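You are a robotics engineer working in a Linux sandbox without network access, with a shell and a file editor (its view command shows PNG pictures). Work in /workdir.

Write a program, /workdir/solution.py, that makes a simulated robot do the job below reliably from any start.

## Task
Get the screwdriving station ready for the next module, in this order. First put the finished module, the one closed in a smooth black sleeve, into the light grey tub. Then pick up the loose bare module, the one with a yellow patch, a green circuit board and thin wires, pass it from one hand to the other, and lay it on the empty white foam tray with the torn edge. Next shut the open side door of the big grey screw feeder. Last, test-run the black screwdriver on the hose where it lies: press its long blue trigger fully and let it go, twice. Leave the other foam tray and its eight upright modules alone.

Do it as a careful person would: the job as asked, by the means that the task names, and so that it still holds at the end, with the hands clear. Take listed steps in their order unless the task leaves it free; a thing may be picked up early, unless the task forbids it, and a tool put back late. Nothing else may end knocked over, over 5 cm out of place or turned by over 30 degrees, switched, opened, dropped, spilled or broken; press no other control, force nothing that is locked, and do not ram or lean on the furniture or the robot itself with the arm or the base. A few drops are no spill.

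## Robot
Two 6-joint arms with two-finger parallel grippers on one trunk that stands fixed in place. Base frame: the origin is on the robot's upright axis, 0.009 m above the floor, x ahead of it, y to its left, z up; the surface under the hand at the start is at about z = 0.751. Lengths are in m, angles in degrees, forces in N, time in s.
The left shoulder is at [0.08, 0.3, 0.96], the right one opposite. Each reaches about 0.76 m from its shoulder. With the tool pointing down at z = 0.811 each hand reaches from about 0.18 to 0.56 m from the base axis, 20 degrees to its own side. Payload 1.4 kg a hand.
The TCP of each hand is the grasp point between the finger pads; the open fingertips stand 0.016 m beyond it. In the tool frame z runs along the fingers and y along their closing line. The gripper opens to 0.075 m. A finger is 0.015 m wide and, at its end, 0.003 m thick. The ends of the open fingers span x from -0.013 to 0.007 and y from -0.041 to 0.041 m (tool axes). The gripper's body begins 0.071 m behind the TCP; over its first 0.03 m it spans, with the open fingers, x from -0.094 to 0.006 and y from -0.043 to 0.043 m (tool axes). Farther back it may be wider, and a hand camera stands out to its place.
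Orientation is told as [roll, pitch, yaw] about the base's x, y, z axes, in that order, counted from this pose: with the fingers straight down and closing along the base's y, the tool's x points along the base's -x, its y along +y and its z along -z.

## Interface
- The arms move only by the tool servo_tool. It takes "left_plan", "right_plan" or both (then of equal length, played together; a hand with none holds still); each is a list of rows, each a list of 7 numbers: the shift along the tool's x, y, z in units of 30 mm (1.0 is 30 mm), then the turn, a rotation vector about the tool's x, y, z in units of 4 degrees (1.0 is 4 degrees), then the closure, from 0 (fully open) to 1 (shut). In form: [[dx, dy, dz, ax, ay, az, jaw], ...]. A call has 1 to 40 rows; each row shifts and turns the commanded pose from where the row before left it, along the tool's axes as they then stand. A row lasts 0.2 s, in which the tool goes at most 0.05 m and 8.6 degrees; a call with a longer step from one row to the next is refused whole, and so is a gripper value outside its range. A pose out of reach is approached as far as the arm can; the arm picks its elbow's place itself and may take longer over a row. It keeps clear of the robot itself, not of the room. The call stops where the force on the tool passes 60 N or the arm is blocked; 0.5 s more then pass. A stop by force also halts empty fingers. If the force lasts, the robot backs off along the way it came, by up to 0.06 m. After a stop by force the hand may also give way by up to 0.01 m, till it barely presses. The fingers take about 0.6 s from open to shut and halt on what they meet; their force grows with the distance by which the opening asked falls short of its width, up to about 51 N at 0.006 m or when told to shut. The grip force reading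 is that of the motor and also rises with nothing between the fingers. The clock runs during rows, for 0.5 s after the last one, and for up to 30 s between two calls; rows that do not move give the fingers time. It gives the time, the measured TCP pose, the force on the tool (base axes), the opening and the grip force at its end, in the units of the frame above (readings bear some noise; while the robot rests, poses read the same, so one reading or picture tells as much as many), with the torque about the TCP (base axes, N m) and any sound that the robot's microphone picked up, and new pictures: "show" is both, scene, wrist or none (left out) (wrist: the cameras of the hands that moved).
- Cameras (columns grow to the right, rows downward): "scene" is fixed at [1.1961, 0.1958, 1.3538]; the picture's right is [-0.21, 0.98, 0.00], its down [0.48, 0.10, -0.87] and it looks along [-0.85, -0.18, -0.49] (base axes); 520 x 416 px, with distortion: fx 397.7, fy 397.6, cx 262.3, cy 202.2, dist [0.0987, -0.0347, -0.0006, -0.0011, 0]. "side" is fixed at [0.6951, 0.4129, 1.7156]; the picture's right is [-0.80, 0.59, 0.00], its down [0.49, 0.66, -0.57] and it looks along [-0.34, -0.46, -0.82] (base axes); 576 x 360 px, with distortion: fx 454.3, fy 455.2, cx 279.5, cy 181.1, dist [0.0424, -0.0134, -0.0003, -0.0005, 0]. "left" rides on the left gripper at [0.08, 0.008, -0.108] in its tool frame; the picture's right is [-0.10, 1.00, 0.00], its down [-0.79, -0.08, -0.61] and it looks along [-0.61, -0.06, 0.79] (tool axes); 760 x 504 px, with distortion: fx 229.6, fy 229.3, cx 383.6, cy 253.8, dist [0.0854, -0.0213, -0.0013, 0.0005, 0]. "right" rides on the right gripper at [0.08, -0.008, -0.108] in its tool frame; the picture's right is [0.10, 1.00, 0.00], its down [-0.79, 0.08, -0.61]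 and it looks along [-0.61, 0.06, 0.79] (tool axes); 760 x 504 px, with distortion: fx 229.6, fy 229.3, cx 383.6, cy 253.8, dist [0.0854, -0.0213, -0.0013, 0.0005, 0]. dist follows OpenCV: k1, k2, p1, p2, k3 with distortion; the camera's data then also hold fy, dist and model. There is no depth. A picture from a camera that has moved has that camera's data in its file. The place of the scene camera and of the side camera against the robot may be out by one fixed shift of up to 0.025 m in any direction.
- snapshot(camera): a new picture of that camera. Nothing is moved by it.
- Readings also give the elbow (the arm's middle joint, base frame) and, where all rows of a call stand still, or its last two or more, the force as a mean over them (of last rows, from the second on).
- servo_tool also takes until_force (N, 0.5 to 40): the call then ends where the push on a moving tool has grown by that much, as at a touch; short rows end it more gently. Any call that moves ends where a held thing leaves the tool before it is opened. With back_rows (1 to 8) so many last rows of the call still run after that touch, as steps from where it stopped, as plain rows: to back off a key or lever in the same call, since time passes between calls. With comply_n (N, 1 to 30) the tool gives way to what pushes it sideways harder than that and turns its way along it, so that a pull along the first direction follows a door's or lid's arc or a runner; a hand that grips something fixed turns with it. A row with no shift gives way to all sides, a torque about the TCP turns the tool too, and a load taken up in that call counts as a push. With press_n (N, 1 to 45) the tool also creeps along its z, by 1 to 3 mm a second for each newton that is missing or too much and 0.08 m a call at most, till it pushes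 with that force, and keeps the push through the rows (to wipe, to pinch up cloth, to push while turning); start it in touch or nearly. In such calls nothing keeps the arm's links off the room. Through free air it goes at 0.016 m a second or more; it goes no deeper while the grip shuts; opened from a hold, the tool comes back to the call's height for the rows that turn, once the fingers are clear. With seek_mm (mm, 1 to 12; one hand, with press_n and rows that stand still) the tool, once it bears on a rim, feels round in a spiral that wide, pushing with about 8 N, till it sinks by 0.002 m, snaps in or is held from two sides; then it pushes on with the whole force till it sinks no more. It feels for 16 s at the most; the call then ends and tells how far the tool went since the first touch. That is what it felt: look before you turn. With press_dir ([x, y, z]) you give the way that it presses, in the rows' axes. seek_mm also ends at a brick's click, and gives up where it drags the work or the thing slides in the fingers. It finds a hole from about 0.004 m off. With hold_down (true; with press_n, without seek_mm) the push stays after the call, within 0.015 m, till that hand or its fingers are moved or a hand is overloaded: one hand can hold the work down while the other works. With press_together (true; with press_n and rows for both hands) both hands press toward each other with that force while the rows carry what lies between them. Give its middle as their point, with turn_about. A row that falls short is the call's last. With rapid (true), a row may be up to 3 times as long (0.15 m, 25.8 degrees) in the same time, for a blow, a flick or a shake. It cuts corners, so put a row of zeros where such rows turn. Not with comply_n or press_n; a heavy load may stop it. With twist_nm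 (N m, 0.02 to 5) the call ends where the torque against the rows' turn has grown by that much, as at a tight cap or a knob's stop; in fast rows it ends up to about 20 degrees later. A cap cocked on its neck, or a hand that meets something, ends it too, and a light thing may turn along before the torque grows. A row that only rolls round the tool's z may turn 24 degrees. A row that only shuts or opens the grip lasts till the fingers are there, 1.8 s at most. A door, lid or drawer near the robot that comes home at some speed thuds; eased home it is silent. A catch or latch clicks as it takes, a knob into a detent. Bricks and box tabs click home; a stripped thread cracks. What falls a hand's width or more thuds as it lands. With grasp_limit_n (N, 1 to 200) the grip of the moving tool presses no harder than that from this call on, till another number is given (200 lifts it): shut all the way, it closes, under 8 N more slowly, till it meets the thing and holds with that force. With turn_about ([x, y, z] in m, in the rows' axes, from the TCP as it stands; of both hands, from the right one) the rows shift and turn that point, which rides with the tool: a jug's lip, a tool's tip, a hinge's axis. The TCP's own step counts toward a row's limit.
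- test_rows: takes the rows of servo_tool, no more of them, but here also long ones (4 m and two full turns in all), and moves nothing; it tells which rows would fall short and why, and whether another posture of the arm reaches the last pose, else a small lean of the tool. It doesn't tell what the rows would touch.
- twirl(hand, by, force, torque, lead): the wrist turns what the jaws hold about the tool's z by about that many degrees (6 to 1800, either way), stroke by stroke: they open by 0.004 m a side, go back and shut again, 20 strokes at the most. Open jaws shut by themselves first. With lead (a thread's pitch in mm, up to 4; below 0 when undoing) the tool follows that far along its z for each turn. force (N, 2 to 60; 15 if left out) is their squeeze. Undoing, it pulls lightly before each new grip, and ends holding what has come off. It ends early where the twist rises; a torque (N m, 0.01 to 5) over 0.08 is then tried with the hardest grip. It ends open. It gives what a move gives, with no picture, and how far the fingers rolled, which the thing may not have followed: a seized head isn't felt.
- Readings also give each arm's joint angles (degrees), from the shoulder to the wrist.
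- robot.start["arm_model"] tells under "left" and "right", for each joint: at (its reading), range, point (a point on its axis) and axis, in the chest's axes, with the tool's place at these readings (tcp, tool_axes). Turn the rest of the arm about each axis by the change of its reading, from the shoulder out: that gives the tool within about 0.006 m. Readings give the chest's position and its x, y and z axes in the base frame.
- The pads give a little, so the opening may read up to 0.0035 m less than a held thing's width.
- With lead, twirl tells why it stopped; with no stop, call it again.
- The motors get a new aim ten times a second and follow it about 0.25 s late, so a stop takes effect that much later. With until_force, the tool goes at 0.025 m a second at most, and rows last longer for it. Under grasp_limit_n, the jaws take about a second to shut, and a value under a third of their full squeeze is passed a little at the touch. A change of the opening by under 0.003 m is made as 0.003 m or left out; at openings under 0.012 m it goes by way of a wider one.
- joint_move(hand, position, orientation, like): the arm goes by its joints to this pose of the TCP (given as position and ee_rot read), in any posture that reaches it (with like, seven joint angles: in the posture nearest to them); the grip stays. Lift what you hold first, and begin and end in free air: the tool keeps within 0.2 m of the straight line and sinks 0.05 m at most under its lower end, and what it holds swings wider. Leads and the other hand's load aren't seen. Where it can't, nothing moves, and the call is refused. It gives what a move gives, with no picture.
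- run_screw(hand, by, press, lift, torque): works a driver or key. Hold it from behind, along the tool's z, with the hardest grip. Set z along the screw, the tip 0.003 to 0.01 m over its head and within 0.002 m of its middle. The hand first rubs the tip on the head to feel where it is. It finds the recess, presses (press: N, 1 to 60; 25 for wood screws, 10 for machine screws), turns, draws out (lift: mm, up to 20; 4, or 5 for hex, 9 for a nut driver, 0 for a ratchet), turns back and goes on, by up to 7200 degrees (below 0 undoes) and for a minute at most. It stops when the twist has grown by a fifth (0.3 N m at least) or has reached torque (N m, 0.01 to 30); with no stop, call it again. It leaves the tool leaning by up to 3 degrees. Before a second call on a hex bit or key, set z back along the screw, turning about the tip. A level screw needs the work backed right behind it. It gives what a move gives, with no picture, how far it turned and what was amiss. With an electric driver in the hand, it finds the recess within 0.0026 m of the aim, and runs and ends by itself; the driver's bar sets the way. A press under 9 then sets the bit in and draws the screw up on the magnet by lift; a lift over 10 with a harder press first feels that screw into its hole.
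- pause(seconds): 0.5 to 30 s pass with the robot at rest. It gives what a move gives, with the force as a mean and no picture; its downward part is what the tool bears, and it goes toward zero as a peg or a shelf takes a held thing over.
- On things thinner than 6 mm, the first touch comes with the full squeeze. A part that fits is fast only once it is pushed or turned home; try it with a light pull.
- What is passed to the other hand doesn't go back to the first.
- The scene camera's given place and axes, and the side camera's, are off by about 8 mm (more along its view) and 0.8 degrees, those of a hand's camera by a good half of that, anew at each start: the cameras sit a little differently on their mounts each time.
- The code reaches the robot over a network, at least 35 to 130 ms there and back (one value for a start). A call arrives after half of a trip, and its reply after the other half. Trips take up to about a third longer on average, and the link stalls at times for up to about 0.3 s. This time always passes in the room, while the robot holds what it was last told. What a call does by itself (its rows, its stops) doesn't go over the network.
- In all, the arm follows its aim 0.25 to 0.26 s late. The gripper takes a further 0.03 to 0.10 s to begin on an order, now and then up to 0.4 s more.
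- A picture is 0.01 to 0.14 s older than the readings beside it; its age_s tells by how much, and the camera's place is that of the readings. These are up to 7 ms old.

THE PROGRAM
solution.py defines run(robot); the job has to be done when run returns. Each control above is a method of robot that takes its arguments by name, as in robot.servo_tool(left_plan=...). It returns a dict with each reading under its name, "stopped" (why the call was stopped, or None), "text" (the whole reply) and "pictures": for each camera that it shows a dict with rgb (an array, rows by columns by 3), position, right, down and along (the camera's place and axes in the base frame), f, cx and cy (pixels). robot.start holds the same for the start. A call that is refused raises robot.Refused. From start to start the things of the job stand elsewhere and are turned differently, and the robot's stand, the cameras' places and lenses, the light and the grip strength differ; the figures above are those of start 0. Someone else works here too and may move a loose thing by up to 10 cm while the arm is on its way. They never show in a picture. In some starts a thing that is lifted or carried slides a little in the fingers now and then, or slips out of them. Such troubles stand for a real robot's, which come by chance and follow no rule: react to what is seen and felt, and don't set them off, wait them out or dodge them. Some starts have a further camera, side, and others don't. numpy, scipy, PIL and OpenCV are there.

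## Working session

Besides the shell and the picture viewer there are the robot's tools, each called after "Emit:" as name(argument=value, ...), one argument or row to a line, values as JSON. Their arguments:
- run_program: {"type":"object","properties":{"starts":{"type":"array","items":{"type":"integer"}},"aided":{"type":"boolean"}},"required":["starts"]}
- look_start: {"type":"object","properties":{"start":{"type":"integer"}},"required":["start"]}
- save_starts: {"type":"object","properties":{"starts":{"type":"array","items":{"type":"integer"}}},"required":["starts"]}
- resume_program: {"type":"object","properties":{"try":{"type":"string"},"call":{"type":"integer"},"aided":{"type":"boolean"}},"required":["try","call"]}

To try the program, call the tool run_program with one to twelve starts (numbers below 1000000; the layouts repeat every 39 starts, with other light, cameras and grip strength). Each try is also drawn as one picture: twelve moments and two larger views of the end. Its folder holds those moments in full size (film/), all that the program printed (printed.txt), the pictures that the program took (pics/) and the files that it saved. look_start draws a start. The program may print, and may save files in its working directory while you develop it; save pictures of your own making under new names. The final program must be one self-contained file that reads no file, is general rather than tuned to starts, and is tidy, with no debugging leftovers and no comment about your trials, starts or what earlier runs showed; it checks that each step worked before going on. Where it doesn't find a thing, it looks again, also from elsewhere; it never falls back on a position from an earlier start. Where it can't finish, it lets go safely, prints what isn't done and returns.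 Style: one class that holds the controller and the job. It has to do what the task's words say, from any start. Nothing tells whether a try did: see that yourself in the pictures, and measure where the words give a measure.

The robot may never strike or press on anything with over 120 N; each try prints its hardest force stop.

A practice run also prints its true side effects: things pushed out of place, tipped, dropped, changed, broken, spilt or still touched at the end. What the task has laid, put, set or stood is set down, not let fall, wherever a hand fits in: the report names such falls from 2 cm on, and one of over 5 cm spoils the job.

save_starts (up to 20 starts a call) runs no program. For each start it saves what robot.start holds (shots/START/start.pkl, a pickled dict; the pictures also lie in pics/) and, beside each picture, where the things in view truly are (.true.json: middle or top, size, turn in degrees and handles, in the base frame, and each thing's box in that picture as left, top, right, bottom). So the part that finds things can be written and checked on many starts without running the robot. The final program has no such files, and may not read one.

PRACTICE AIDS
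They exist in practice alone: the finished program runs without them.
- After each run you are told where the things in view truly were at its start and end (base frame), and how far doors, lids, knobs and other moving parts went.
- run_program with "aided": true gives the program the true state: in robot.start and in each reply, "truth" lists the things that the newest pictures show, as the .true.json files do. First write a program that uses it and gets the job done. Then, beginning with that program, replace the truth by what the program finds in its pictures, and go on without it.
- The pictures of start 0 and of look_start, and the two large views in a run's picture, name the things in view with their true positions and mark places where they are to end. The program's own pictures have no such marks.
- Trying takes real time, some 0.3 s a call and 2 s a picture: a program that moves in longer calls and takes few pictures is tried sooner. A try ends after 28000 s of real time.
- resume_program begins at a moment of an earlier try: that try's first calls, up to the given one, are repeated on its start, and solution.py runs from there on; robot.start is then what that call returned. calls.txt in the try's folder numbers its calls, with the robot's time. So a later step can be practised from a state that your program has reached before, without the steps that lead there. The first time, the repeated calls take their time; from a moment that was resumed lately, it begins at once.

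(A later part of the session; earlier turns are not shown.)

```bash
cd /workdir/dev; sed -n 1,330p p5_job.py
```

```text
    # ---------------------------------------------------------------- planning grasps

    @staticmethod
    def holds(name, pose, grips, tilts=(-30, -15, 0, 10, 20, 30, 40, 48)):
        """Ways to take a module with the fingers closing level: the tool's poses, from square
        to skewed, and how the module then lies in the tool. The tilts are in degrees."""
        holds = []
        for (point, axis, width, cost), side, tilt in product(grips, (-1, 1), np.radians(tilts)):
            if abs(pose[2, axis]) < 0.5:
                spot = moved(pose, np.array([point]) / 1000)[0] + 0.002 * UP
                heading = bearing(pose[:3, axis]) + side * np.pi / 2
                tools = frame(spot, aim(heading + SKEWS, tilt)) @ frame(-PAD)
                holds.append(SimpleNamespace(name=name, tools=tools, width=width / 1000, cost=cost,
                                             carried=inverse(tools[0]) @ pose))
        return holds

    def giving_holds(self, pose):
        """The giver takes the bare module by its board, leaning away from the head."""
        holds = self.holds("bare module", pose, [BY_BOARD], [48])
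        return [hold for hold in holds if hold.carried[2, 0] < -0.6]

    def receiving_holds(self, pose, tilts=(64,)):
        """The receiver takes it by the head, from the other end."""
        holds = self.holds("bare module", pose, [BY_HEAD], tilts)
        return [hold for hold in holds if hold.carried[2, 0] > 0.3]

    def plan_pick(self, hand, hold):
        """The cost of picking a module up with a hold, and the tool's pose for it."""
        stops = [(hand, raised(hold.tools, height)) for height in (0, HOVER / 2, HOVER)]
        touch = ("bench", "low clutter", "tray", hold.name)
        cost, best = self.cheapest(hold.cost + 3 * abs(SKEWS), stops, hold.width + 0.02, touch)
        return cost, hold.tools[best]

    def plan_drop(self, hand, hold, spots, costs, floor=0.0, giver=None):
        """The cost of laying a module flat on the best of these spots, and the tool's pose for it.
        If a giver is named, the module must then lie so that this hand can take it to give it."""
        heading, tilt = combinations(HEADINGS, np.radians(np.r_[-30:45:10, 44:61:4]))
        tools = frame(axes=aim(heading, tilt))
        lean = np.arccos(abs((tools @ hold.carried)[:, 2, 2]).clip(0, 1))
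        pose, spot = combinations(np.flatnonzero(lean < 0.5), range(len(spots)))
        if not len(pose):
            return np.inf, None
        outline = np.vstack([moved(hold.carried, corners(hold.name)), APEX])
        tools = tools[pose]
        lowest = moved(tools, outline)[..., 2].min(1)
        tools[:, :2, 3] = spots[spot] - moved(tools, outline).mean(1)[:, :2]
        tools[:, 2, 3] = self.bench + floor + 0.001 - lowest
        stops = [(hand, tools), (hand, raised(tools, HOVER - floor))]
        if giver:
            lying = tools @ hold.carried
            lying = frame(lying[:, :3, 3], turn(2, bearing(lying[:, :3, 0])))
            taking = lying @ inverse(self.giving_holds(np.eye(4))[0].carried)
            stops += [(giver, taking), (giver, raised(taking))]
        touch = ("bench", "tray" if floor else "bench", hold.name)
        cost, best = self.cheapest(costs[spot] + 4 * lean[pose], stops, hold.width + 0.014, touch)
        return cost, tools[best]

    def plan_delivery(self, hand, hold):
        """Plans to lay a module where it belongs, as near the middle as may be."""
        holder = HOLDERS[hold.name]
        floor, half = FLOORS[holder]
        offsets = np.stack(combinations(*[np.arange(-4, 5) * 0.01] * 2), -1)
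        offsets = offsets[norm(offsets) < min(half) - 0.023]
        spots = self.things[holder][:2, 3] + offsets @ self.things[holder][:2, :2].T
        return self.plan_drop(hand, hold, spots, (norm(offsets) / 0.02) ** 2, floor)

    def free_spots(self, name):
        """Spots of bare bench among the things of the job, and a cost for each that grows with
        the distance from the named module and with the nearness of all else."""
        spots = GRID[::20, ::20].reshape(-1, 2)
        known = np.vstack([moved(pose, corners(thing)) for thing, pose in self.things.items()])
        outline = cv2.convexHull(known[:, :2].astype(np.float32))
        inside = [cv2.pointPolygonTest(outline, tuple(spot), True) > -0.04 for spot in spots]
        room = self.room(spots, name).min(0)
        free = inside & (room > 0.045)
        away = norm(spots[free] - self.things[name][:2, 3])
        return spots[free], 2 * away + 5 * np.exp(-room[free] / 0.03)

    def plan_transfer(self, name, hands, plan_drop):
        """The best hand, hold and tool pose to pick a module up so that it can be laid down."""
        least, plan = np.inf, None
        for hand, hold in product(hands, self.holds(name, self.things[name], GRIPS[name])):
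            cost, tool = self.plan_pick(hand, hold)
            if cost < least:
                cost += plan_drop(hand, hold)[0]
            if cost < least:
                least, plan = cost, (hand, hold, tool)
        return plan

    # ---------------------------------------------------------------- handling

    def reach_down(self, hand, hold, tool):
        """Sets the open fingers around a module, after a last look at it from just above."""
        self.arms[hand].opening = hold.width + 0.04
        self.travel(hand, raised(tool))
        tool = self.confirm(hand, hold.name) @ tool
        self.arms[hand].opening = hold.width + 0.02
        self.slide(hand, raised(tool, 0.024))
        self.settle(hand, raised(tool, 0.024), 0.0025)
        self.slide(hand, tool, 0.04)
        require(self.settle(hand, tool) < 0.006, f"the fingers didn't get around the {hold.name}")

    def is_holding(self, hand):
        """Tells whether the fingers still hold their load. The thin board can't be told from
        nothing by the opening, so then the hand's camera decides."""
        load = self.arms[hand].load
        if load.width > 0.01:
            return self.width(hand) > 0.01
        views, seed = [self.look(hand)], self.tool(hand) @ load.carried
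        spread = (0.004, 0.004, 0.004, 0.1, 0.1, 0.1)
        score = self.fit(SHAPES[load.name].parts, views, seed[None], spread)[1]
        self.trace("holding", round(score, 2), self.width(hand))
        return score > 0.35

    def check_load(self, hand):
        """Makes sure that the load is still in the hand. If not, it will be looked for below."""
        name = self.arms[hand].load.name
        if not self.is_holding(hand):
            self.unload(hand)
            raise RuntimeError(f"the {name} is not in the {hand} hand")

    def unload(self, hand):
        """Notes that the load has left the hand."""
        arm = self.arms[hand]
        pose = self.tool(hand) @ arm.load.carried
        pose[2, 3] = min(pose[2, 3], self.bench + 0.02)
        self.note(arm.load.name, pose)
        self.moved_at[arm.load.name] = len(self.views)
        arm.load = None

    def grip(self, hand, hold):
        """Shuts the fingers on a module and checks their opening against its width."""
        self.set_fingers(hand, 0)
        self.hold_still(hand, 3)
        self.trace("grip", hand, self.width(hand), hold.width)
        if not -0.007 < self.width(hand) - hold.width < 0.009:
            self.set_fingers(hand, hold.width + 0.02)
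            raise RuntimeError(f"the fingers didn't close on the {hold.name}")
        self.arms[hand].load = hold
        self.solids.pop(hold.name, None)

    def pick(self, hand, hold, tool):
        self.reach_down(hand, hold, tool)
        self.grip(hand, hold)
        self.slide(hand, raised(self.tool(hand)))
        self.check_load(hand)

    def lay_down(self, hand, plan, holder=None):
        """Carries the load to a planned pose, on the bench or in a holder, and lets it go."""
        (cost, tool), load = plan, self.arms[hand].load
        require(cost < np.inf, f"the {hand} hand can't lay the {load.name} down")
        height = HOVER - (FLOORS[holder][0] if holder else 0)
        self.travel(hand, raised(tool, height))
        if holder:
            self.confirm(hand, holder)
        self.settle(hand, raised(tool, height), 0.004)
        self.slide(hand, tool, 0.04)
        self.settle(hand, tool, 0.003)
        self.check_load(hand)
        require(self.tool(hand)[2, 3] < tool[2, 3] + 0.012, f"the {load.name} didn't come down")
        self.set_fingers(hand, self.width(hand) + 0.014)
        self.unload(hand)
        self.slide(hand, raised(self.tool(hand), height))

    def lay_aside(self, hand, giver=None):
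        load = self.arms[hand].load
        self.lay_down(hand, self.plan_drop(hand, load, *self.free_spots(load.name), giver=giver))

    def deliver(self, hand):
        """Lays the load where it belongs, or on the bench if this hand can't get there."""
        load = self.arms[hand].load
        self.locate(HOLDERS[load.name])
        plan = self.plan_delivery(hand, load)
        if plan[0] < np.inf:
            self.lay_down(hand, plan, HOLDERS[load.name])
        else:
            self.lay_aside(hand)

    def nudge_toward(self, name, taker):
        """Slides a module toward a hand that can't reach it, with one finger of the other."""
        hand, choices = OTHER[taker], []
        for hold, side in product(self.holds(name, self.things[name], GRIPS[name]), (-1, 1)):
            ends = hold.tools @ frame((0, 0.08 * side, 0))
            costs = 3 * abs(SKEWS) + 30 * norm(ends[:, :2, 3] - self.arms[taker].base[:2])
            stops = [(hand, poses) for poses in (raised(hold.tools), hold.tools, ends)]
            cost, best = self.cheapest(costs, stops, hold.width + 0.02, ("bench", name))
            choices.append((cost, hold, hold.tools[best], side))
        cost, hold, tool, side = min(choices, key=lambda choice: choice[0])
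        require(cost < np.inf, f"no hand can get at the {name}")
        self.reach_down(hand, hold, tool)
        self.slide(hand, self.tool(hand) @ frame((0, 0.08 * side, 0)), 0.04)
        self.slide(hand, self.tool(hand) @ frame((0, -0.008 * side, 0)), 0.04)
        self.note(name, self.tool(hand) @ hold.carried)
        self.moved_at[name] = len(self.views)
        self.slide(hand, raised(self.tool(hand)))

    def take_to_give(self):
        """Picks the bare module up with a hand whose partner reaches the tray. Where it doesn't
        lie right for that, it is only turned or brought nearer for the next try."""
        name, received = "bare module", self.receiving_holds(np.eye(4))[0]
        onward = {hand: self.plan_delivery(OTHER[hand], received)[0] for hand in SIDE}
        giver = min(onward, key=onward.get)
        require(onward[giver] < np.inf, "no hand reaches the tray")
        choices = [(*self.plan_pick(hand, hold), hand, hold)
                   for hand, hold in product(SIDE, self.giving_holds(self.things[name]))]
        choices = [choice for choice in choices
                   if choice[0] < np.inf and onward[choice[2]] < onward[giver] + 2]
        if choices:
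            _, tool, hand, hold = min(choices, key=lambda choice: choice[0] + onward[choice[2]])
            self.pick(hand, hold, tool)
            return
        spots = self.free_spots(name)
        plan = self.plan_transfer(name, [giver],
                                  lambda hand, hold: self.plan_drop(hand, hold, *spots, giver=hand))
        if plan:
            self.pick(*plan)
            self.lay_aside(giver, giver)
        else:
            self.nudge_toward(name, giver)

    def present(self, giver):
        """Holds the bare module out low over the bench, where both hands get at it easily."""
        load, receiver = self.arms[giver].load, OTHER[giver]
        spots, costs = self.free_spots(load.name)
        spot, heading = combinations(range(len(spots)), HEADINGS)
        places = np.c_[spots[spot], np.full(len(spot), self.bench + HOVER + 0.008)]
        gives = frame(places, aim(heading, np.radians(48))) @ frame(-PAD)
        module = frame(axes=aim(0, np.radians(48))) @ load.carried
        takes = gives @ load.carried @ inverse(self.receiving_holds(module)[0].carried)
        stops = [(hand, drawn_back(tools, length)) for length in (0, 0.05)
                 for hand, tools in ((giver, gives), (receiver, takes))]
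        cost, best = self.cheapest(0.3 * costs[spot], stops, 0.055, least=0.012, parked=True)
        require(cost < np.inf, "there is no place to pass the module")
        self.travel(giver, gives[best])
        self.check_load(giver)

    def hand_over(self, giver):
        """The other hand looks at the module, takes it by the head, and the giver lets go."""
        self.present(giver)
        load, receiver = self.arms[giver].load, OTHER[giver]
        parts, pose, first = SHAPES[load.name].parts, self.tool(giver) @ load.carried, len(self.views) - 1
        self.arms[receiver].opening = FULL_OPENING
        for _ in range(2):
            self.look_at(pose[:3, 3], UP - 0.6 * pose[:3, 0], [receiver])
        for standoff in (0.045, 0):
            pose, score = self.fit(parts, self.views[first:], pose[None],
                                   (0.004, 0.004, 0.004, 0.1, 0.1, 0.15), 24)
            self.trace("in hand", round(score, 2), to_vector(inverse(self.tool(giver) @ load.carried) @ pose))
            require(score > 0.35, "the module is not to be seen in the hand")
            holds = self.receiving_holds(pose, range(56, 81, 3))
            require(holds, "the module has rolled over in the hand")
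            tools = np.array([hold.tools[0] for hold in holds])
            stops = [(receiver, drawn_back(tools, length)) for length in (0, 0.045)]
            cost, best = self.cheapest(0.3 * np.arange(len(holds)), stops, 0.058, ("hand",))
            require(cost < np.inf, "the other hand can't get at the module")
            if standoff:
                self.travel(receiver, drawn_back(tools[best], standoff))
                self.settle(receiver, drawn_back(tools[best], standoff), 0.003)
                self.look(receiver)
        self.arms[receiver].opening = 0.058
        self.slide(receiver, tools[best], 0.04)
        require(self.settle(receiver, tools[best]) < 0.006, "the other hand didn't get there")
        self.grip(receiver, holds[best])
        self.receiver, self.arms[giver].load = receiver, None
        self.set_fingers(giver, 0.018)
        self.slide(giver, drawn_back(self.tool(giver), 0.05), 0.04)
        self.check_load(receiver)

    def press(self, hand, way, clicks, surplus):
        """Presses harder and harder with the fingertips until there have been more clicks than
        the given number, then harder by a surplus factor, and eases off.

        The soft joints press by lagging behind their aims. Far out, a firm push takes more lag
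        than the robot will hold, so there its last part is one quick row in and one back.
        """
        arm, joints, tool = self.arms[hand], self.joints(hand), self.tool(hand)
        levers, forces = self.leverage(hand, joints), np.arange(0, HARDEST_PUSH, 0.25)
        # A stretched arm draws inward as it gives, which a slant outward makes up for.
        slant = np.interp(norm(levers @ way / JOINT_STIFFNESS @ levers), (0.005, 0.011), (0, 0.11))
        push = way + slant * turn(2, bearing(tool[:3, 3] - arm.base))[:, 0]
        bent = self.tool(hand, joints + np.outer(forces, levers @ push / JOINT_STIFFNESS))
        aims, step, enough = bent @ inverse(tool) @ arm.sent, 0, forces[-1]
        while True:
            if self.clicks > clicks:
                enough = min(enough, round(surplus * forces[step] + 5))
            gone, asked = (norm((pose - tool)[:3, 3]) for pose in (self.tool(hand), bent[step]))
            if forces[step] >= enough or gone > 0.012 + 0.08 * asked:
                break
            steady = rows_between(self.read_pose(hand), aims) < LONGEST_LAG
            onward = sum(steady & (forces <= min(forces[step] + 3, enough))) - 1
            if onward <= step:
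                hardest = aims[(rows_between(aims[step], aims) < 3) & (forces <= enough)][-1]
                self.send(hand, [hardest, hardest, aims[step]], rapid=True)
                break
            step = onward
            if not self.send(hand, [aims[step]] * 3):
                break
        if not self.reading["stopped"]:
            self.send(hand, aims[np.linspace(step, 0, 6, dtype=int)])

    def back_off(self):
        """After a setback: frees both hands and notes a load that is gone."""
        for hand, arm in self.arms.items():
            if self.clearance(hand, self.joints(hand))[0] < 0.015:
                tool = self.tool(hand)
                escapes = np.array([raised(drawn_back(tool, back), up) for back, up in
                                    ((0, 0.04), (0.03, 0.03), (0.05, 0))])
                cost, best = self.cheapest(np.zeros(3), [(hand, escapes)], least=-0.005, parked=False)
                if cost < np.inf:
                    self.slide(hand, escapes[best])
            if arm.load and not self.is_holding(hand):
                self.unload(hand)

    # ---------------------------------------------------------------- the job

    def carrier(self):
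        return next((hand for hand, arm in self.arms.items() if arm.load), None)

    def survey(self):
        if not self.views:
            self.calibrate()
        self.map_clutter()
        self.locate("screwdriver", closely=False)
        self.locate("feeder", closely=False)
        self.solids["door"] = [block(*DOOR_SWEEP, self.things["feeder"] @ HINGE)]
        for name in ("tray", "tub", *HOLDERS):
            self.locate(name, closely=name in FLOORS)
        self.map_clutter()
        return True
```

```bash
cd /workdir/dev; sed -n 331,800p p5_job.py
```

```text
    def stow_sleeved_module(self):
        name = "sleeved module"
        if not self.carrier():
            self.locate(name)
            if self.is_in_holder(name):
                return True
            plan = self.plan_transfer(name, SIDE, self.plan_delivery)
            if not plan:
                tub = self.things["tub"][:3, 3]
                self.nudge_toward(name, min(SIDE, key=lambda hand: norm(self.arms[hand].base - tub)))
                return False
            self.pick(*plan)
        self.deliver(self.carrier())
        return False

    def pass_bare_module(self):
        name = "bare module"
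        if not self.carrier():
            self.locate(name)
            if not self.receiver:
                self.take_to_give()
            elif self.is_in_holder(name):
                return True
            else:
                plan = self.plan_transfer(name, [self.receiver], self.plan_delivery)
                require(plan, f"the {self.receiver} hand can't get at the {name}")
                self.pick(*plan)
        hand = self.carrier()
        if hand and not self.receiver:
            if self.arms[hand].load.width < 0.01:
                self.hand_over(hand)
            else:
                self.lay_aside(hand, hand)
        if self.receiver:
            self.deliver(self.receiver)
        return False

    def shut_door(self):
        """Pushes the door along its arc with the shut fingertips until its catch clicks."""
        angle = self.see_door()
        if (self.door_clicked and angle < 0.2) or (self.door_pushes > 1 and angle < 0.06):
            return True
        require(self.door_pushes < 4, "the door doesn't stay shut")
        hinge = self.things["feeder"] @ HINGE
        heading, tilt, roll, radius, height, lead = combinations(
            np.radians(np.arange(-130, -19, 10)), np.radians([30, 45, 60, 75, 90]),
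            np.radians([-90, -45, 0, 45, 90]), [0.075, 0.095, 0.11], [0.19, 0.25], [0.25, 0.45, 0.7])
        axes = hinge[:3, :3] @ aim(heading, tilt, roll)

        def on_arc(angles):
            tips = hinge @ frame(axes=turn(2, -angles)) @ frame(np.c_[-radius, 0 * radius, height])
            return frame(tips[:, :3, 3], axes) @ frame(-APEX)

        starts, ajar = max(angle, 0) + lead, self.solids["door"]
        costs = 1 + axes[:, :, 2] @ hinge[:3, 1] + 15 * abs(radius - 0.095) + lead + 0.1 * abs(roll)
        choices = []
        for hand in SIDE:
            joints, reached = self.solve(hand, on_arc(starts))
            self.solids["door"] = ajar
            reached[reached] = self.clearance(hand, joints[reached], 0, parked=True) > 0.012
            self.solids["door"] = [block(*box, hinge) for box in DOOR_BOXES]
            stops = [(hand, on_arc(share * starts)) for share in (0, 0.3, 0.6, 1)]
            choices.append((*self.cheapest(np.where(reached, costs, np.inf), stops, 0,
                                           ("door", "feeder")), hand))
        self.solids["door"] = ajar
        cost, best, hand = min(choices)
        require(cost < np.inf, "no hand can get at the door")
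        self.trace("door plan", hand, round(cost, 2), np.degrees([heading[best], tilt[best], roll[best]]), radius[best], height[best], lead[best])
        ends = np.full(len(starts), 0.01 - 0.035 * self.door_pushes)
        arc = np.array([on_arc(angles)[best] for angles in np.linspace(starts, ends, 16)])
        self.set_fingers(hand, 0, 10)
        self.travel(hand, arc[0])
        clicks = self.clicks
        if self.follow(hand, self.solve(hand, arc)[0], 0.04) and self.clicks == clicks:
            self.press(hand, -hinge[:3, 1], clicks, 1)
        self.door_pushes += 1
        self.door_clicked |= self.clicks > clicks
        self.solids["door"] = [block(*box, hinge) for box in DOOR_BOXES]
        self.follow(hand, self.solve(hand, arc[::-1])[0], 0.1)
        self.arms[hand].opening = FULL_OPENING
        return False

    def test_screwdriver(self):
        """Presses the trigger down with the shut fingertips, past its click, and lets it go.
        The hand stands as upright as it can, with its camera looking along the trigger."""
        self.locate("screwdriver")
        heading, tilt, roll = combinations(HEADINGS, np.radians(np.arange(0, 61, 2)),
                                           np.radians([0, -90, 90]))
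        driver, axes, choices = self.things["screwdriver"], aim(heading, tilt, roll), []
        spot = moved(driver, TRIGGER_END + np.outer(np.minimum(tilt, 0.6), (0.004, 0.004, 0)))
        lowest = TIP_MIDDLE + np.clip(-0.03 * axes[:, 2], -TIP_HALF, TIP_HALF)
        tools = frame(spot, axes) @ frame(-lowest)
        for hand, arm in self.arms.items():
            sight = (raised(tools, 0.04) @ arm.mount)[:, :3, 3] - spot
            swivel = self.solve(hand, tools)[0][:, 4] - np.pi / 2
            costs = 6 * tilt + 2 * abs(swivel) + 2 * abs(sight @ driver[:3, 1] / sight[:, 2])
            stops = [(hand, raised(tools, height)) for height in (-0.004, 0.04)]
            choices.append((*self.cheapest(costs, stops, 0, ["screwdriver"]), hand))
        cost, best, hand = min(choices)
        require(cost < np.inf, "no hand can get at the trigger")
        self.trace("trigger plan", hand, round(cost, 2), np.degrees([heading[best], tilt[best], roll[best]]))
        self.arms[hand].opening = 0.04
        self.travel(hand, raised(tools[best], 0.04))
        tool = self.confirm(hand, "screwdriver") @ tools[best]
        self.set_fingers(hand, 0, 10)
        while self.test_runs < 2:
            self.slide(hand, raised(tool, 0.01), 0.04)
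            require(self.settle(hand, raised(tool, 0.01), 0.002) < 0.009,
                    "the fingers didn't get over the trigger")
            clicks = self.clicks
            self.slide(hand, raised(tool, -0.002), 0.02)
            self.press(hand, -UP, clicks, 1.3)
            self.test_runs += self.clicks > clicks
            self.slide(hand, raised(tool, 0.04), 0.04)
            self.get_in_step(hand)
            require(self.clicks > clicks, "the trigger didn't click")
        return True

    def persist(self, step):
        """Repeats a step until it finds its work done, or until the same setback keeps coming."""
        self.setbacks = []
        for _ in range(16):
            try:
                if step():
                    return True
            except (RuntimeError, self.robot.Refused) as setback:
                print(f"Setback: {setback}.")
                self.back_off()
                self.setbacks.append(str(setback))
                if self.setbacks.count(str(setback)) > 4:
                    break
        return False

    def finish(self):
        """Sets down what a hand still holds and takes both hands clear."""
        self.back_off()
        if self.carrier():
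            self.persist(lambda: not self.carrier() or self.lay_aside(self.carrier()))
        for hand in (*SIDE, *SIDE):
            self.park(hand)

    def work(self):
        steps = [(self.survey, "find the things of the job"),
                 (self.stow_sleeved_module, "put the sleeved module into the tub"),
                 (self.pass_bare_module, "pass the bare module over and lay it on the tray"),
                 (self.shut_door, "shut the feeder's door"),
                 (self.test_screwdriver, "test-run the screwdriver twice")]
        while steps and self.persist(steps[0][0]):
            steps.pop(0)
        self.finish()
        print("Not done: " + "; ".join(task for _, task in steps) if steps else "The job is done.")


def run(robot):
    Station(robot).work()
```

```bash
cd /workdir/dev; cat p2_arm.py
```

```text
class Station:
    """The controller of both arms and the job."""

    def __init__(self, robot):
        self.robot = robot
        self.reading = robot.start
        self.random = np.random.default_rng(0)
        self.arms = {hand: self.read_arm_model(hand) for hand in SIDE}
        self.bench = 0.76
        self.views = []
        self.matches = {}
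        self.things = {}
        self.moved_at = dict.fromkeys(SHAPES, 0)
        self.clutter = {}
        self.solids = {"trunk": [(frame((0.03, 0, 0.84)), np.array([0.125, 0.42, 0.04])),
                                 (frame((0, 0, 1.2)), np.array([0.04, 0.04, 0.5]))]}
        self.clicks = 0
        self.setbacks = []
        self.receiver = None
        self.door_pushes = 0
        self.door_clicked = False
        self.test_runs = 0

    def trace(self, *words): pass

    # ---------------------------------------------------------------- kinematics

    def read_arm_model(self, hand):
        """One arm's link lengths and joint ranges, with room for its calibration and state."""
        model = self.robot.start["arm_model"][hand]
        base, shoulder, _, elbow, wrist, swivel, _ = np.array(model["point"])
        angles, axis = np.radians(model["at"]), np.array(model["axis"][5])
        centre = swivel - axis * ((swivel - wrist) @ axis)
        forearm = wrist - elbow
        low, high = np.radians(np.delete(model["range"], 2, 0)).T
        crook = angles[1] + angles[3] - np.arctan2(norm(forearm[:2]), forearm[2])
        low[2] = crook
        margin = np.radians([2, 2, 12, 2, 12, 2])
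        picture = self.robot.start["pictures"][hand]
        axes = np.array([picture[key] for key in ("right", "down", "along")]).T
        camera = frame(picture["position"], Rotation.from_matrix(axes).as_matrix())
        return SimpleNamespace(
            base=self.robot.start["chest position"] + np.r_[base[:2], shoulder[2]],
            links=(norm((shoulder - base)[:2]), norm(elbow - shoulder), norm(forearm),
                   norm(centre - wrist)),
            crook=crook, grip=np.array(model["tool_axes"]) @ (model["tcp"] - centre),
            low=low + margin, high=high - margin, mount=inverse(self.read_pose(hand)) @ camera,
            errors=np.zeros(24), stand=np.eye(4), rest_error=np.eye(4), fingertips=None,
            slack=np.zeros(6), sent=self.read_pose(hand), in_step=False, opening=FULL_OPENING,
            load=None, parked=False)

    def read_pose(self, hand):
        axes = Rotation.from_euler("xyz", self.reading[f"{hand}_ee_rot"], degrees=True)
        return frame(self.reading[f"{hand}_position"], axes.as_matrix() @ FINGERS_DOWN)

    def read_joints(self, hand):
        angles = np.delete(self.reading[f"{hand}_joint angles"], 2)
        return np.radians(angles) + self.arms[hand].slack

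    def links(self, hand, joints):
        """Poses of upper arm, forearm, wrist and tool at these joint angles."""
        arm, side = self.arms[hand], SIDE[hand]
        q = np.moveaxis(joints, -1, 0)
        root = frame(arm.base, turn(2, -side * q[0]))
        upper = root @ frame((arm.links[0], 0, 0), turn(1, q[1]))
        fore = upper @ frame(UP * arm.links[1], turn(1, q[2] - arm.crook))
        wrist = fore @ frame(UP * arm.links[2], turn(1, q[3] + arm.crook))
        swivel = turn(0, side * (np.pi / 2 - q[4])) @ turn(2, -side * q[5])
        return upper, fore, wrist, wrist @ frame(UP * arm.links[3], swivel) @ frame(arm.grip)

    def joint_error(self, hand, joints, errors=None):
        """True minus read joint angles: fixed offsets and the sag under the arm's weight."""
        errors = self.arms[hand].errors if errors is None else errors
        q = np.moveaxis(joints, -1, 0)
        pitch = q[1] + q[2] + q[3]
        wrist = np.sin(pitch) * np.sin(q[4])
        elbow = 0.7 * np.sin(q[1] + q[2] - self.arms[hand].crook) + 0.3 * wrist
        shoulder = 0.55 * np.sin(q[1]) + 0.45 * elbow
        loads = [0 * pitch, shoulder, elbow, wrist, -np.cos(pitch) * np.cos(q[4]), 0 * pitch]
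        return errors[:6] + errors[6:12] * np.stack(loads, -1)

    def joints(self, hand):
        """The true joint angles now."""
        joints = self.read_joints(hand)
        return joints + self.joint_error(hand, joints)

    def tool(self, hand, joints=None):
        """The true pose of the tool, now or at the given true joint angles."""
        joints = self.joints(hand) if joints is None else joints
        return self.arms[hand].stand @ self.links(hand, joints)[3] @ self.arms[hand].rest_error

    def leverage(self, hand, joints):
        """How the fingertips move with a turn of each joint."""
        tools = self.tool(hand, joints[..., None, :] + 1e-4 * np.eye(7, 6))
        tips = moved(tools, [APEX])[..., 0, :]
        return (tips[..., :6, :] - tips[..., 6:, :]) / 1e-4

    def solve(self, hand, poses):
        """True joint angles for true tool poses, and which of the poses are in reach."""
        arm, side = self.arms[hand], SIDE[hand]
        offset, upper, fore, last = arm.links
        wrist = inverse(arm.stand) @ poses @ inverse(arm.rest_error) @ frame(-arm.grip)
        place = wrist[..., :3, 3] - arm.base
        axes = turn(2, -bearing(place)) @ wrist[..., :3, :3]
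        pitch = np.arctan2(axes[..., 0, 2], axes[..., 2, 2]) % (2 * np.pi)
        swivel = -np.arcsin(np.clip(axes[..., 1, 2], -1, 1))
        roll = np.arctan2(axes[..., 1, 0], axes[..., 1, 1])
        out = norm(place[..., :2]) - offset - last * np.sin(pitch)
        up = place[..., 2] - last * np.cos(pitch)
        cosine = (out ** 2 + up ** 2 - upper ** 2 - fore ** 2) / (2 * upper * fore)
        bend = np.arccos(np.clip(cosine, -1, 1))
        lift = np.arctan2(out, up) - np.arctan2(fore * np.sin(bend), upper + fore * np.cos(bend))
        joints = np.stack([-side * bearing(place), lift, bend + arm.crook,
                           pitch - lift - bend - arm.crook, np.pi / 2 - side * swivel,
                           -side * roll], -1)
        read = joints - self.joint_error(hand, joints)
        inside = (np.minimum(joints, read) > arm.low) & (np.maximum(joints, read) < arm.high)
        return joints, inside.all(-1)

    # ---------------------------------------------------------------- clearance

    def balls(self, hand, joints, opening, load=None):
        """The arm as balls: centres, radii and parts (0 fingertip, 1 hand, 2 wrist, 3 arm)."""
        tip = [(2, 1.5, 11.5, 4.5), (-3, 1.5, 11, 4.5), (1, 4, 1, 6), (-12, 4, 0, 6),
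               (-1, 7, -12, 8), (-22, 7, -13, 8)]
        root = [(-4, 12, -29, 12), (-34, 12, -29, 12)]
        root += [(x, 14, -53, 16) for x in (-7, -32, -57, -81)]
        body = [(x, y, -73, 17) for x in (-8, -44, -82) for y in (-30, 0, 30)]
        body += [(-44, 0, z, 32) for z in (-110, -145, -180)]
        body += [(-85, 0, -95, 16), (15, 0, -113, 8), (45, 0, -113, 8),
                 (85, 8 * SIDE[hand], -114, 16)]
        fingers = [(x, side * (y + 500 * opening), z, r) for x, y, z, r in tip + root
                   for side in (-1, 1)]
        held = [(*point, 1) for point in 1000 * moved(load.carried, corners(load.name))
                ] if load else []
        groups = [[(0, 0, z, 48) for z in (0, 66, 132, 198, 264)],
                  [(-45 + z / 7, 0, z, 42) for z in (20, 70, 120, 170, 215)],
                  [(0, 0, 0, 43), (-52, 0, 74, 38), (-80, 0, 74, 39), (-72, 0, 40, 37)],
                  held + fingers + body]
        groups = [np.array(group) / 1000 for group in groups]
        centres = np.concatenate([moved(self.arms[hand].stand @ link, group[:, :3])
                                  for link, group in zip(self.links(hand, joints), groups)], -2)
        counts = [10, 4, len(held) + 2 * len(tip), 2 * len(root) + len(body)]
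        return centres, np.vstack(groups)[:, 3], np.repeat([3, 2, 0, 1], counts)

    def gaps(self, points):
        """The points' distances from each solid and from the clutter."""
        gaps = {}
        for name, boxes in self.solids.items():
            outside = [abs((points - pose[:3, 3]) @ pose[:3, :3]) - half for pose, half in boxes]
            gaps[name] = np.min([norm(np.maximum(by, 0)) + np.minimum(by.max(-1), 0)
                                 for by in outside], 0)
        for name, (distances, height) in self.clutter.items():
            cells = np.rint((points[..., :2] - GRID[0, 0]) / PITCH).astype(int)
            cells = np.clip(cells, 0, np.array(distances.shape[::-1]) - 1)
            over = np.maximum(points[..., 2] - self.bench - height, 0)
            gaps[name] = np.hypot(distances[cells[..., 1], cells[..., 0]], over)
        return gaps

    def room(self, spots, ignored=None):
        """How far spots of the bench are from each thing on it."""
        gaps = self.gaps(np.c_[spots, np.full(len(spots), self.bench + 0.008)])
        return np.maximum([gap for name, gap in gaps.items() if name != ignored], 0)

    def clearance(self, hand, joints, opening=None, touch=(), parked=False):
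        """The least gap between the arm and all else, for each row of joint angles.

        The fingertips and their load may meet what touch names. The other arm is taken as it
        stands, or as parked.
        """
        opening, other = self.width(hand) if opening is None else opening, OTHER[hand]
        centres, radii, parts = self.balls(hand, np.atleast_2d(joints), opening,
                                           self.arms[hand].load)
        gaps = {**self.gaps(centres), "bench": centres[..., 2] - self.bench}
        for name in ("trunk", *self.clutter):
            gaps[name][:, parts == 3] = 1
        gaps["self"] = norm(centres[:, :, None] - centres[:, None, :8]).min(-1) - 0.045
        gaps["self"][:, (parts > 1) | (radii > 0.03)] = 1
        posture = self.solve(other, self.parking(other))[0] if parked else self.joints(other)
        theirs, their_radii, _ = self.balls(other, posture, self.width(other), self.arms[other].load)
        square = (centres ** 2).sum(-1)[..., None] + (theirs ** 2).sum(-1) - 2 * centres @ theirs.T
        gaps["hand"] = (np.sqrt(np.maximum(square, 0)) - their_radii).min(-1)
        for name in set(touch) & set(gaps):
            gaps[name][:, parts == 0] = 1
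        return (np.min(list(gaps.values()), 0) - radii).min(-1)

    def cheapest(self, costs, stops, opening=None, touch=(), least=0.002, parked=None):
        """The cost and the number of the best choice; the cost is infinite if none will do.

        Each stop gives a hand and its tool's pose for every choice. It must be in reach and
        clear, and costs more the nearer it comes to a joint's limit or to an obstacle. After
        setbacks chance has a say, so that the same thing isn't tried again and again.
        """
        postures, costs = [], costs + 0.25 * len(self.setbacks) * self.random.random(len(costs))
        if parked is None:
            parked = not self.arms[OTHER[stops[0][0]]].load
        for hand, poses in stops:
            arm, (joints, reached) = self.arms[hand], self.solve(hand, poses)
            spare = np.minimum(joints - arm.low, arm.high - joints).min(-1)
            costs = np.where(reached, costs + np.exp(-spare / 0.2) / len(stops), np.inf)
            postures.append((hand, joints))
        order, best = np.argsort(costs), (np.inf, 0)
        for batch in np.split(order, range(40, len(order), 40))[:50]:
            if costs[batch[0]] + 0.3 >= best[0]:
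                break
            gap = np.min([self.clearance(hand, joints[batch], opening, touch, parked)
                          for hand, joints in postures], 0) - least
            total = np.where(gap > 0, costs[batch] + np.exp(-gap / 0.008), np.inf)
            best = min(best, (total.min(), batch[total.argmin()]))
        return best

    # ---------------------------------------------------------------- motion

    def width(self, hand):
        return max(self.reading[f"{hand}_width"], 0.0)

    def send(self, hand, poses, **options):
        """Commands poses in the motors' terms, one a row. Tells whether all rows ran."""
        arm, rows = self.arms[hand], []
        for pose in poses:
            count = int(rows_between(arm.sent, pose) / (3 if options.get("rapid") else 1)) + 1
            change = to_vector(inverse(arm.sent) @ pose)
            stops = arm.sent @ from_vector(np.linspace(0, 1, count + 1)[:, None] * change)
            for step in to_vector(inverse(stops[:-1]) @ stops[1:]):
                rows.append(np.r_[step[:3] / 0.03, np.degrees(step[3:]) / 4,
                                  max(1 - arm.opening / FULL_OPENING, 0)].tolist())
            arm.sent = pose
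        for first in range(0, len(rows), 40):
            before, plan = self.read_joints(hand), {f"{hand}_plan": rows[first:first + 40]}
            self.reading = self.robot.servo_tool(**plan, **options)
            self.clicks += sum("heard" in line and "click" in line
                               for line in self.reading["text"].splitlines())
            arm.slack = np.clip(arm.slack + before - self.read_joints(hand), -BACKLASH, BACKLASH)
            if self.reading["stopped"] or "out of reach" in self.reading["text"]:
                arm.sent, arm.in_step = self.read_pose(hand), False
                return False
        return True

    def get_in_step(self, hand):
        """Rows are relative to the commanded pose, so after a stop that is set anew."""
        arm, pose = self.arms[hand], self.read_pose(hand)
        if arm.in_step:
            return
        try:
            self.reading = self.robot.joint_move(
                hand=hand, position=list(self.reading[f"{hand}_position"]),
                orientation=list(self.reading[f"{hand}_ee_rot"]),
                like=list(self.reading[f"{hand}_joint angles"]))
        except self.robot.Refused:
            return
        arm.sent, arm.in_step = pose, True

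    def pace(self, hand, corners, speed):
        """Rows along a path of joint angles that start and end gently."""
        path = np.vstack([np.linspace(a, b, 12)[1:] for a, b in zip(corners, corners[1:])])
        path = np.vstack([corners[0], path])
        poses = self.tool(hand, path)
        steps = to_vector(inverse(poses[:-1]) @ poses[1:])
        swing = min(0.12, 0.9 * speed)
        cost = np.max([norm(steps[:, :3]) / (0.2 * speed), norm(steps[:, 3:]) / swing,
                       abs(np.diff(path, axis=0)).max(1) / 0.16], 0)
        clock = np.r_[0, np.cumsum(cost + 1e-6)]
        count = int(np.ceil(clock[-1] + 2))
        shares = np.minimum(np.minimum(np.arange(count) + 1, count - np.arange(count)), 3)
        times = np.cumsum(shares) / shares.sum() * clock[-1]
        return np.stack([np.interp(times, clock, column) for column in path.T], -1)

    def follow(self, hand, corners, speed=0.2, **options):
        """Goes from here along a path of true joint angles, leading them by their friction."""
        arm = self.arms[hand]
        rows = self.pace(hand, [self.joints(hand), *corners], speed)
        motion = np.diff(np.vstack([self.joints(hand), rows]), axis=0)
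        heading = motion / (abs(motion).max(1, keepdims=True) + 1e-9)
        aims = rows + JOINT_FRICTION * np.tanh(8 * heading) - self.joint_error(hand, rows)
        poses = self.links(hand, np.clip(aims, arm.low - 0.02, arm.high + 0.02))[3]
        return self.send(hand, poses, **options)

    def settle(self, hand, goal, tolerance=0.0015):
        """Creeps onto a pose that the soft joints have stopped short of. Gives what is left."""
        arm = self.arms[hand]
        for _ in range(4):
            lack = goal[:3, 3] - self.tool(hand)[:3, 3]
            lead = self.tool(hand) @ inverse(self.read_pose(hand)) @ arm.sent
            if not (tolerance < norm(lack) < 0.015 and self.solve(hand, frame(lack / 2) @ lead)[1]
                    and self.send(hand, [frame(0.8 * lack) @ arm.sent] * 2)):
                break
        return norm(goal[:3, 3] - self.tool(hand)[:3, 3])

    def line(self, hand, start, goal):
        """Joint angles along the straight line between two poses, or None if out of reach."""
        change = to_vector(inverse(start) @ goal)
        count = int(max(norm(change[:3]) / 0.012, norm(change[3:]) / 0.08)) + 2
        poses = start @ from_vector(np.linspace(0, 1, count)[1:, None] * change)
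        joints, reached = self.solve(hand, poses)
        smooth = len(joints) < 2 or abs(np.diff(joints, axis=0)).max() < 0.4
        return joints if reached[-1] and reached[1:].all() and smooth else None

    def ways(self, hand, start, goal):
        """Paths of joint angles, the more direct ones first. A load is carried low and, if
        that can be done, not over other things."""
        arm = self.arms[hand]
        direct = np.linspace(start, goal, int(abs(goal - start).max() / 0.035) + 5)
        poses = self.tool(hand, direct)
        chord = np.linspace(poses[0, :3, 3], poses[-1, :3, 3], len(poses))
        arch = 1 - abs(np.linspace(-1, 1, len(poses))[:, None]) ** 3
        bows = np.stack(combinations(np.arange(-5, 6), np.arange(-5, 6), np.arange(6)), -1)
        bows = bows[np.argsort(norm(bows * (1, 1, 0.9)))[:200]]
        for careful in (True, False) if arm.load else (False,):
            for bow in bows * (0.03, 0.03, 0.008 if arm.load else 0.03):
                poses[:, :3, 3] = chord + arch * bow
                path, reached = self.solve(hand, poses)
                if not reached[2:].all() or abs(np.diff(path, axis=0)).max() > 0.2:
                    continue
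                room = np.minimum(self.room(poses[:, :2, 3]), 0.045)
                if not careful or (room.min(1) > room[:, [0, -1]].min(1) - 0.01).all():
                    yield path
        for spread in np.repeat([0, 0.1, 0.2, 0.35, 0.5], [1, 40, 60, 60, 60]):
            shares = np.sort(self.random.random((self.random.integers(1, 3), 1)), 0)
            vias = start + shares * (goal - start) + self.random.normal(0, spread, (len(shares), 6))
            vias[:, 1] -= spread
            stops = [start, *np.clip(vias, arm.low + spread / 4, arm.high - spread / 4), goal]
            yield np.vstack([np.linspace(a, b, int(abs(b - a).max() / 0.035) + 3)
                             for a, b in zip(stops, stops[1:])])

    def route(self, hand, goal):
        """A clear path of joint angles from here to the goal's, or None."""
        start, margin = self.joints(hand), 0.014 if self.arms[hand].load else 0.025
        ends = np.minimum(self.clearance(hand, [start, goal]) - 0.003, margin)
        for path in self.ways(hand, start, goal):
            need = np.minimum(ends[0] + 0.03 * abs(path - start).max(1),
                              ends[1] + 0.03 * abs(path - goal).max(1)).clip(None, margin)
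            if all((self.clearance(hand, path[rows]) >= need[rows]).all()
                   for rows in (slice(2, None, 5), slice(None))):
                return path[1:]
        return None

    def go(self, hand, goal):
        """Takes the tool to a pose by a clear path. Tells whether it got there."""
        joints, reached = self.solve(hand, goal)
        if self.clearance(hand, self.joints(hand))[0] > 0.015:
            self.get_in_step(hand)
        path = self.route(hand, joints) if reached else None
        return path is not None and self.follow(hand, path, 0.1 if self.arms[hand].load else 0.2)

    def parking(self, hand, outward=0.85):
        """The tool's pose above the bench near its own shoulder, swung outward by an angle."""
        place = np.r_[self.arms[hand].base[:2], self.bench + 0.22]
        return frame(place, turn(2, outward * SIDE[hand])) @ frame((0.235, 0, 0), FINGERS_DOWN)

    def park(self, hand):
        """Takes an empty hand out of the way."""
        arm = self.arms[hand]
        if not arm.parked and not arm.load:
            arm.parked = self.go(hand, self.parking(hand))

    def go_alone(self, hand, goal):
        """Like go, but first takes the other hand out of the way if that is empty."""
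        self.park(OTHER[hand])
        self.arms[hand].parked = False
        return self.go(hand, goal)

    def travel(self, hand, goal):
        require(self.go_alone(hand, goal), f"the {hand} hand didn't get where it was going")

    def slide(self, hand, goal, speed=0.06, **options):
        """Takes the tool straight to a pose that was checked beforehand."""
        path = self.line(hand, self.tool(hand), goal)
        if path is None:
            path = [self.solve(hand, goal)[0]]
        return self.follow(hand, path, speed, **options)

    def hold_still(self, hand, rows, **options):
        self.send(hand, [self.arms[hand].sent] * rows, **options)

    def set_fingers(self, hand, opening, force=20):
        self.arms[hand].opening = float(np.clip(opening, 0, FULL_OPENING))
        self.hold_still(hand, 3, grasp_limit_n=force)
```

```bash
cd /workdir/dev; cat ed.py; cat rev.py; cat harness.py; cat rl.py; ls ../runs | tail -30
```

```text
def sub(f,a,b,n=1):
    s=open(f).read(); assert a in s,(f,a); open(f,'w').write(s.replace(a,b,n))
def between(f,a,b,new):
    s=open(f).read(); i=s.index(a); j=s.index(b,i+1) if b else len(s); open(f,'w').write(s[:i]+new+s[j:])
from rl import *
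import re
for d in sys.argv[1:]:
  for D in sorted(glob.glob(f'/workdir/runs/{d}')):
    L=pickle.load(open(D+'/log.pkl','rb'));print('==',os.path.basename(D));last='';ev=[];vals={}
    for l in open(D+'/say.txt'):
        if l[0]=='[': last=l.split(']')[0][1:]
        if '!!' in l or 'REFUSED' in l or 'nudge' in l: ev.append(f'{last}:{l.strip()[:110]}')
        m=re.match(r'\s+(confirm \w+|in holder \w+|holding|in hand|door|grip) (?:module |left |right )?([-\d.]+)(?: ([-\d.]+))?',l)
        if m: vals.setdefault(m[1].replace('confirm ','c.').replace('in holder ','h.')[:7],[]).append(('%.0f'%(float(m[2])*1000) if m[1]=='grip' else '%.2g'%float(m[2]))+('/%.0f'%float(m[3]) if m[1][0]=='c' else '/%.2f'%float(l.split()[4]) if m[1]=='door' else ''))
    print('  ','; '.join(k+' '+','.join(v[:8]) for k,v in vals.items()))
    for e in ev[:12]: print('  ',e)
    T={};o=[]
    for i,(n,r,kw,st) in enumerate(L):
        st=[s for s in st if s not in('g','call','send','follow','persist','work','main','run','go','go_alone')];tag=f'{i}:'+'>'.join(st[-3:])
        if n in('servo_tool','joint_move') and 'refused' not in r:
            h=kw.get('hand') or ('left' if 'left_plan' in kw else 'right')
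            heard=[l[7:] for l in r['text'].splitlines() if l.startswith('heard')]
            if r['stopped'] or 'out of reach' in r['text']: o.append(f"{tag} {h[0]} STOP {str(r['stopped'])[:50]}")
            elif norm(r[h+'_force'])>16 and 'press' not in st: o.append(f"{tag} {h[0]} F{norm(r[h+'_force']):.0f}")
            if heard and not('press' in st and 'test_screwdriver' in st): o.append(f'{tag} {heard}')
        for k,t in tr(r).items():
            if k in T and 'module' not in k and 'door' not in k and not any(w in k for w in ('trigger','crumb','screw tube','direction sw','hose')) and norm(np.subtract(t['centre'],T[k]))>.0025: o.append(f"{tag} {k} moved {norm(np.subtract(t['centre'],T[k]))*1000:.0f}");T[k]=t['centre']
            T.setdefault(k,t['centre'])
    print('  ',' | '.join(o[:14]))


# ======== dev harness
import pickle, time, traceback
def say(*a):
    with np.printoptions(precision=4, suppress=True, linewidth=200):
        print(*a, file=open('say.txt', 'a'))
_print = print
def print(*a, **k):
    if k or not str(a[0]).startswith('Setback'): _print(*a, **k)
class Rec:
    def __init__(s, robot):
        s.r = robot; s.start = robot.start; s.Refused = robot.Refused; s.log = []; s.add('start', {}, robot.start)
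    def add(s, name, kw, r):
        r = dict(r)
        if r.get('pictures'):
            r['pictures'] = {k: {a: (cv2.imencode('.png', b[:, :, ::-1])[1] if a == 'rgb' else b) for a, b in p.items()} for k, p in r['pictures'].items()}
        st = [f.name for f in traceback.extract_stack()[:-2] if f.name not in ('<module>',)]
        s.log.append((name, r, kw, st[-7:]))
    def __getattr__(s, name):
        def call(**kw):
            try: r = getattr(s.r, name)(**kw)
            except s.Refused as e:
                say('REFUSED', name, e); s.add(name, kw, {'refused': str(e)}); raise
            s.add(name, kw, r); return r
        return call
def run(robot):
    rec = Rec(robot); st = Station(rec); t = time.process_time()
    try: main(st, rec)
    finally:
        say('cpu', time.process_time() - t)
        pickle.dump(rec.log, open('log.pkl', 'wb'))
        pickle.dump(dict(arms=st.arms, bench=st.bench, things=st.things, solids=st.solids, moved_at=st.moved_at, matches=st.matches, views=[{k: (np.packbits(x) if k in ('free', 'mat') else x) for k, x in vars(v).items() if not (isinstance(x, (np.ndarray, dict)) and k not in ('free', 'mat') and (isinstance(x, dict) or x.size > 1000))} for v in st.views]), open('state.pkl', 'wb'))
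import pickle,glob,sys,os
from sol import *
np.set_printoptions(precision=4,suppress=True,linewidth=200)
def rdir(d): return sorted(glob.glob(f'/workdir/runs/{d}'))[-1] if glob.glob(f'/workdir/runs/{d}') else sorted(glob.glob(f'/workdir/runs/{d}*'))[-1]
def log(d): return pickle.load(open(rdir(d)+'/log.pkl','rb'))
def dec(r):
    r=dict(r)
    if r.get('pictures'): r['pictures']={k:{**p,'rgb':np.ascontiguousarray(cv2.imdecode(p['rgb'],1)[:,:,::-1])} for k,p in r['pictures'].items()}
    return r
def tr(r): return {t['name']:t for t in r.get('truth',[])}
def restore(d):
    """Station with the views of a run; view.truth = newest truth at that time"""
    L=log(d);S=pickle.load(open(rdir(d)+'/state.pkl','rb'))
    st=Station(SimpleNamespace(start=dec(L[0][1]),Refused=KeyError));st.L=L
    st.arms,st.bench,st.things,st.solids,st.matches=S['arms'],S['bench'],S['things'],S['solids'],S['matches']
    T={};k=0
    for i,(n,r,kw,_) in enumerate(L):
        T.update(tr(r))
        if n=='snapshot' and kw['camera'] in SIDE and k<len(S['views']):
            v=SimpleNamespace(**S['views'][k]);k+=1;v.rgb=dec(r)['pictures'][kw['camera']]['rgb'];H,W=v.rgb.shape[:2]
            for m in('free','mat'): setattr(v,m,np.unpackbits(getattr(v,m))[:H*W].reshape(H,W))
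            v.evidence=None;v.truth=dict(T);v.call=i;st.views.append(v)
    st.truth=T
    return st
def mont(ims,cols,name,sc=1,labels=None):
    ims=[cv2.resize(i,None,fx=sc,fy=sc,interpolation=cv2.INTER_CUBIC if sc>1 else cv2.INTER_AREA) for i in ims]
    H=max(i.shape[0] for i in ims);W=max(i.shape[1] for i in ims)
    out=np.zeros((H*((len(ims)+cols-1)//cols),W*cols,3),np.uint8)
    for k,i in enumerate(ims):
        if i.ndim==2: i=np.dstack([i]*3)
        i=np.ascontiguousarray(i)
        if labels is not None: cv2.putText(i,str(labels[k]),(3,14),0,0.45,(255,255,0),1,cv2.LINE_AA)
        out[k//cols*H:k//cols*H+i.shape[0],k%cols*W:k%cols*W+i.shape[1]]=i
    cv2.imwrite('/workdir/v/'+name+'.png',out[:,:,::-1])
def zoom(v,c,half,px=300,up=None):
    """virtual pinhole view aimed at c"""
    z=c-v.pose[:3,3];D=norm(z);z=z/D;x=np.cross(z,UP);x/=norm(x);y=np.cross(z,x)
    w=SimpleNamespace(pose=frame(v.pose[:3,3],np.c_[x,y,z]),dist=np.zeros(5),focal=np.ones(2)*px/2*D/half,centre=np.ones(2)*(px-1)/2)
    g=np.dstack(np.meshgrid(np.arange(px),np.arange(px)));g=(g-w.centre)/w.focal*D
    w.rgb=cv2.remap(v.rgb,project(v,c+g[...,:1]*x+g[...,1:]*y).astype(np.float32),None,cv2.INTER_CUBIC)
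    return w
def drawbox(im,v,pose,lo,hi,col=(255,0,255)):
    P=moved(pose,np.array(list(product(*zip(lo,hi)))))
    for a in range(8):
        for b in (1,2,4):
            if not a&b: cv2.polylines(im,[(project(v,np.linspace(P[a],P[a|b],12))*16).astype(np.int32)],False,col,1,cv2.LINE_AA,4)
def tpose(t): return frame(t['centre'],turn(2,np.radians(t['yaw'])))
def gam(im,g=.6): return ((im/255.)**g*255).astype(np.uint8)
def ortho(V,pose,ax,at,rx,ry,res,tick=.01,g=.6):
    a,b=np.meshgrid(np.arange(rx[0],rx[1],res),np.arange(ry[1],ry[0],-res))
    P=np.zeros(a.shape+(3,));o=[k for k in range(3) if k!=ax];P[...,o[0]]=a;P[...,o[1]]=b;P[...,ax]=at
    P=P@pose[:3,:3].T+pose[:3,3];S=0;W=1e-6
    for v in V:
        p=project(v,P).astype(np.float32);w=cv2.remap(v.free.astype(np.float32),p,None,1)[...,None]
        S=S+w*cv2.remap(v.rgb,p,None,cv2.INTER_CUBIC);W=W+w
    im=gam(S/W,g);ov=im.copy()
    for x in np.arange(np.ceil(rx[0]/tick),rx[1]/tick):
        u=int((x*tick-rx[0])/res);cv2.line(ov,(u,0),(u,9999),(0,255,255));cv2.putText(im,'%d'%round(x*tick*1000),(u-8,10),0,.35,(255,255,0));cv2.putText(ov,'%d'%round(x*tick*1000),(u-8,10),0,.35,(255,255,0))
    for y in np.arange(np.ceil(ry[0]/tick),ry[1]/tick):
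        u=int((ry[1]-y*tick)/res);cv2.line(ov,(0,u),(9999,u),(0,255,255));cv2.putText(im,'%d'%round(y*tick*1000),(0,u),0,.35,(255,255,0));cv2.putText(ov,'%d'%round(y*tick*1000),(0,u),0,.35,(255,255,0))
    return cv2.addWeighted(im,.75,ov,.25,0)
def nearest(st,name,k=5):
    C=[]
    for v in st.views:
        t=v.truth[name];c=np.array(t['centre']);p=project(v,c).astype(int)
        if 40<p[0]<720 and 40<p[1]<480 and v.free[p[1],p[0]]: C.append((norm(c-v.pose[:3,3]),v))
    return [v for _,v in sorted(C,key=lambda a:a[0])[:k]]

NAMES={'sleeved module':'sleeved module','bare module':'electronics module','tub':'pass tub','tray':'torn foam tray','screwdriver':'screwdriver trigger','feeder':'separator door'}
def truepose(T,name):
    t=T[NAMES[name]]
    if name=='screwdriver': return frame(t['centre'],turn(2,np.radians(T['auto-feed screwdriver']['yaw']+180)))@frame((0,0,-.0423))
    if name=='feeder': return frame(t['pivot'],turn(2,np.radians(T['auto-feed screwdriver']['yaw']+146.8)))@frame((-.157,-.003,-.165))
    P=tpose(t)
    if name=='sleeved module': return P@frame((-.0035,0,0))
    if name!='bare module': P[2,3]=t['foot_top_z'][0]
    return P
def perr(P,Q,name):
    d=to_vector(inverse(Q)@P);a=np.degrees(d[5]);m={'tub':180,'tray':90}.get(name,360)
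    return np.r_[d[:3]*1000,(a+m/2)%m-m/2].round(1)
014_start10
014_start11
014_start2
014_start31
014_start35
015_start10
015_start35
016_start10
016_start35
016_start5
017_start10
017_start29
017_start35
017_start5
018_start10
019_start10
019_start29
019_start35
020_start10
020_start35
021_start10
021_start12
021_start13
021_start35
021_start41
021_start50
021_start68
021_start9
022_start10
022_start35
```

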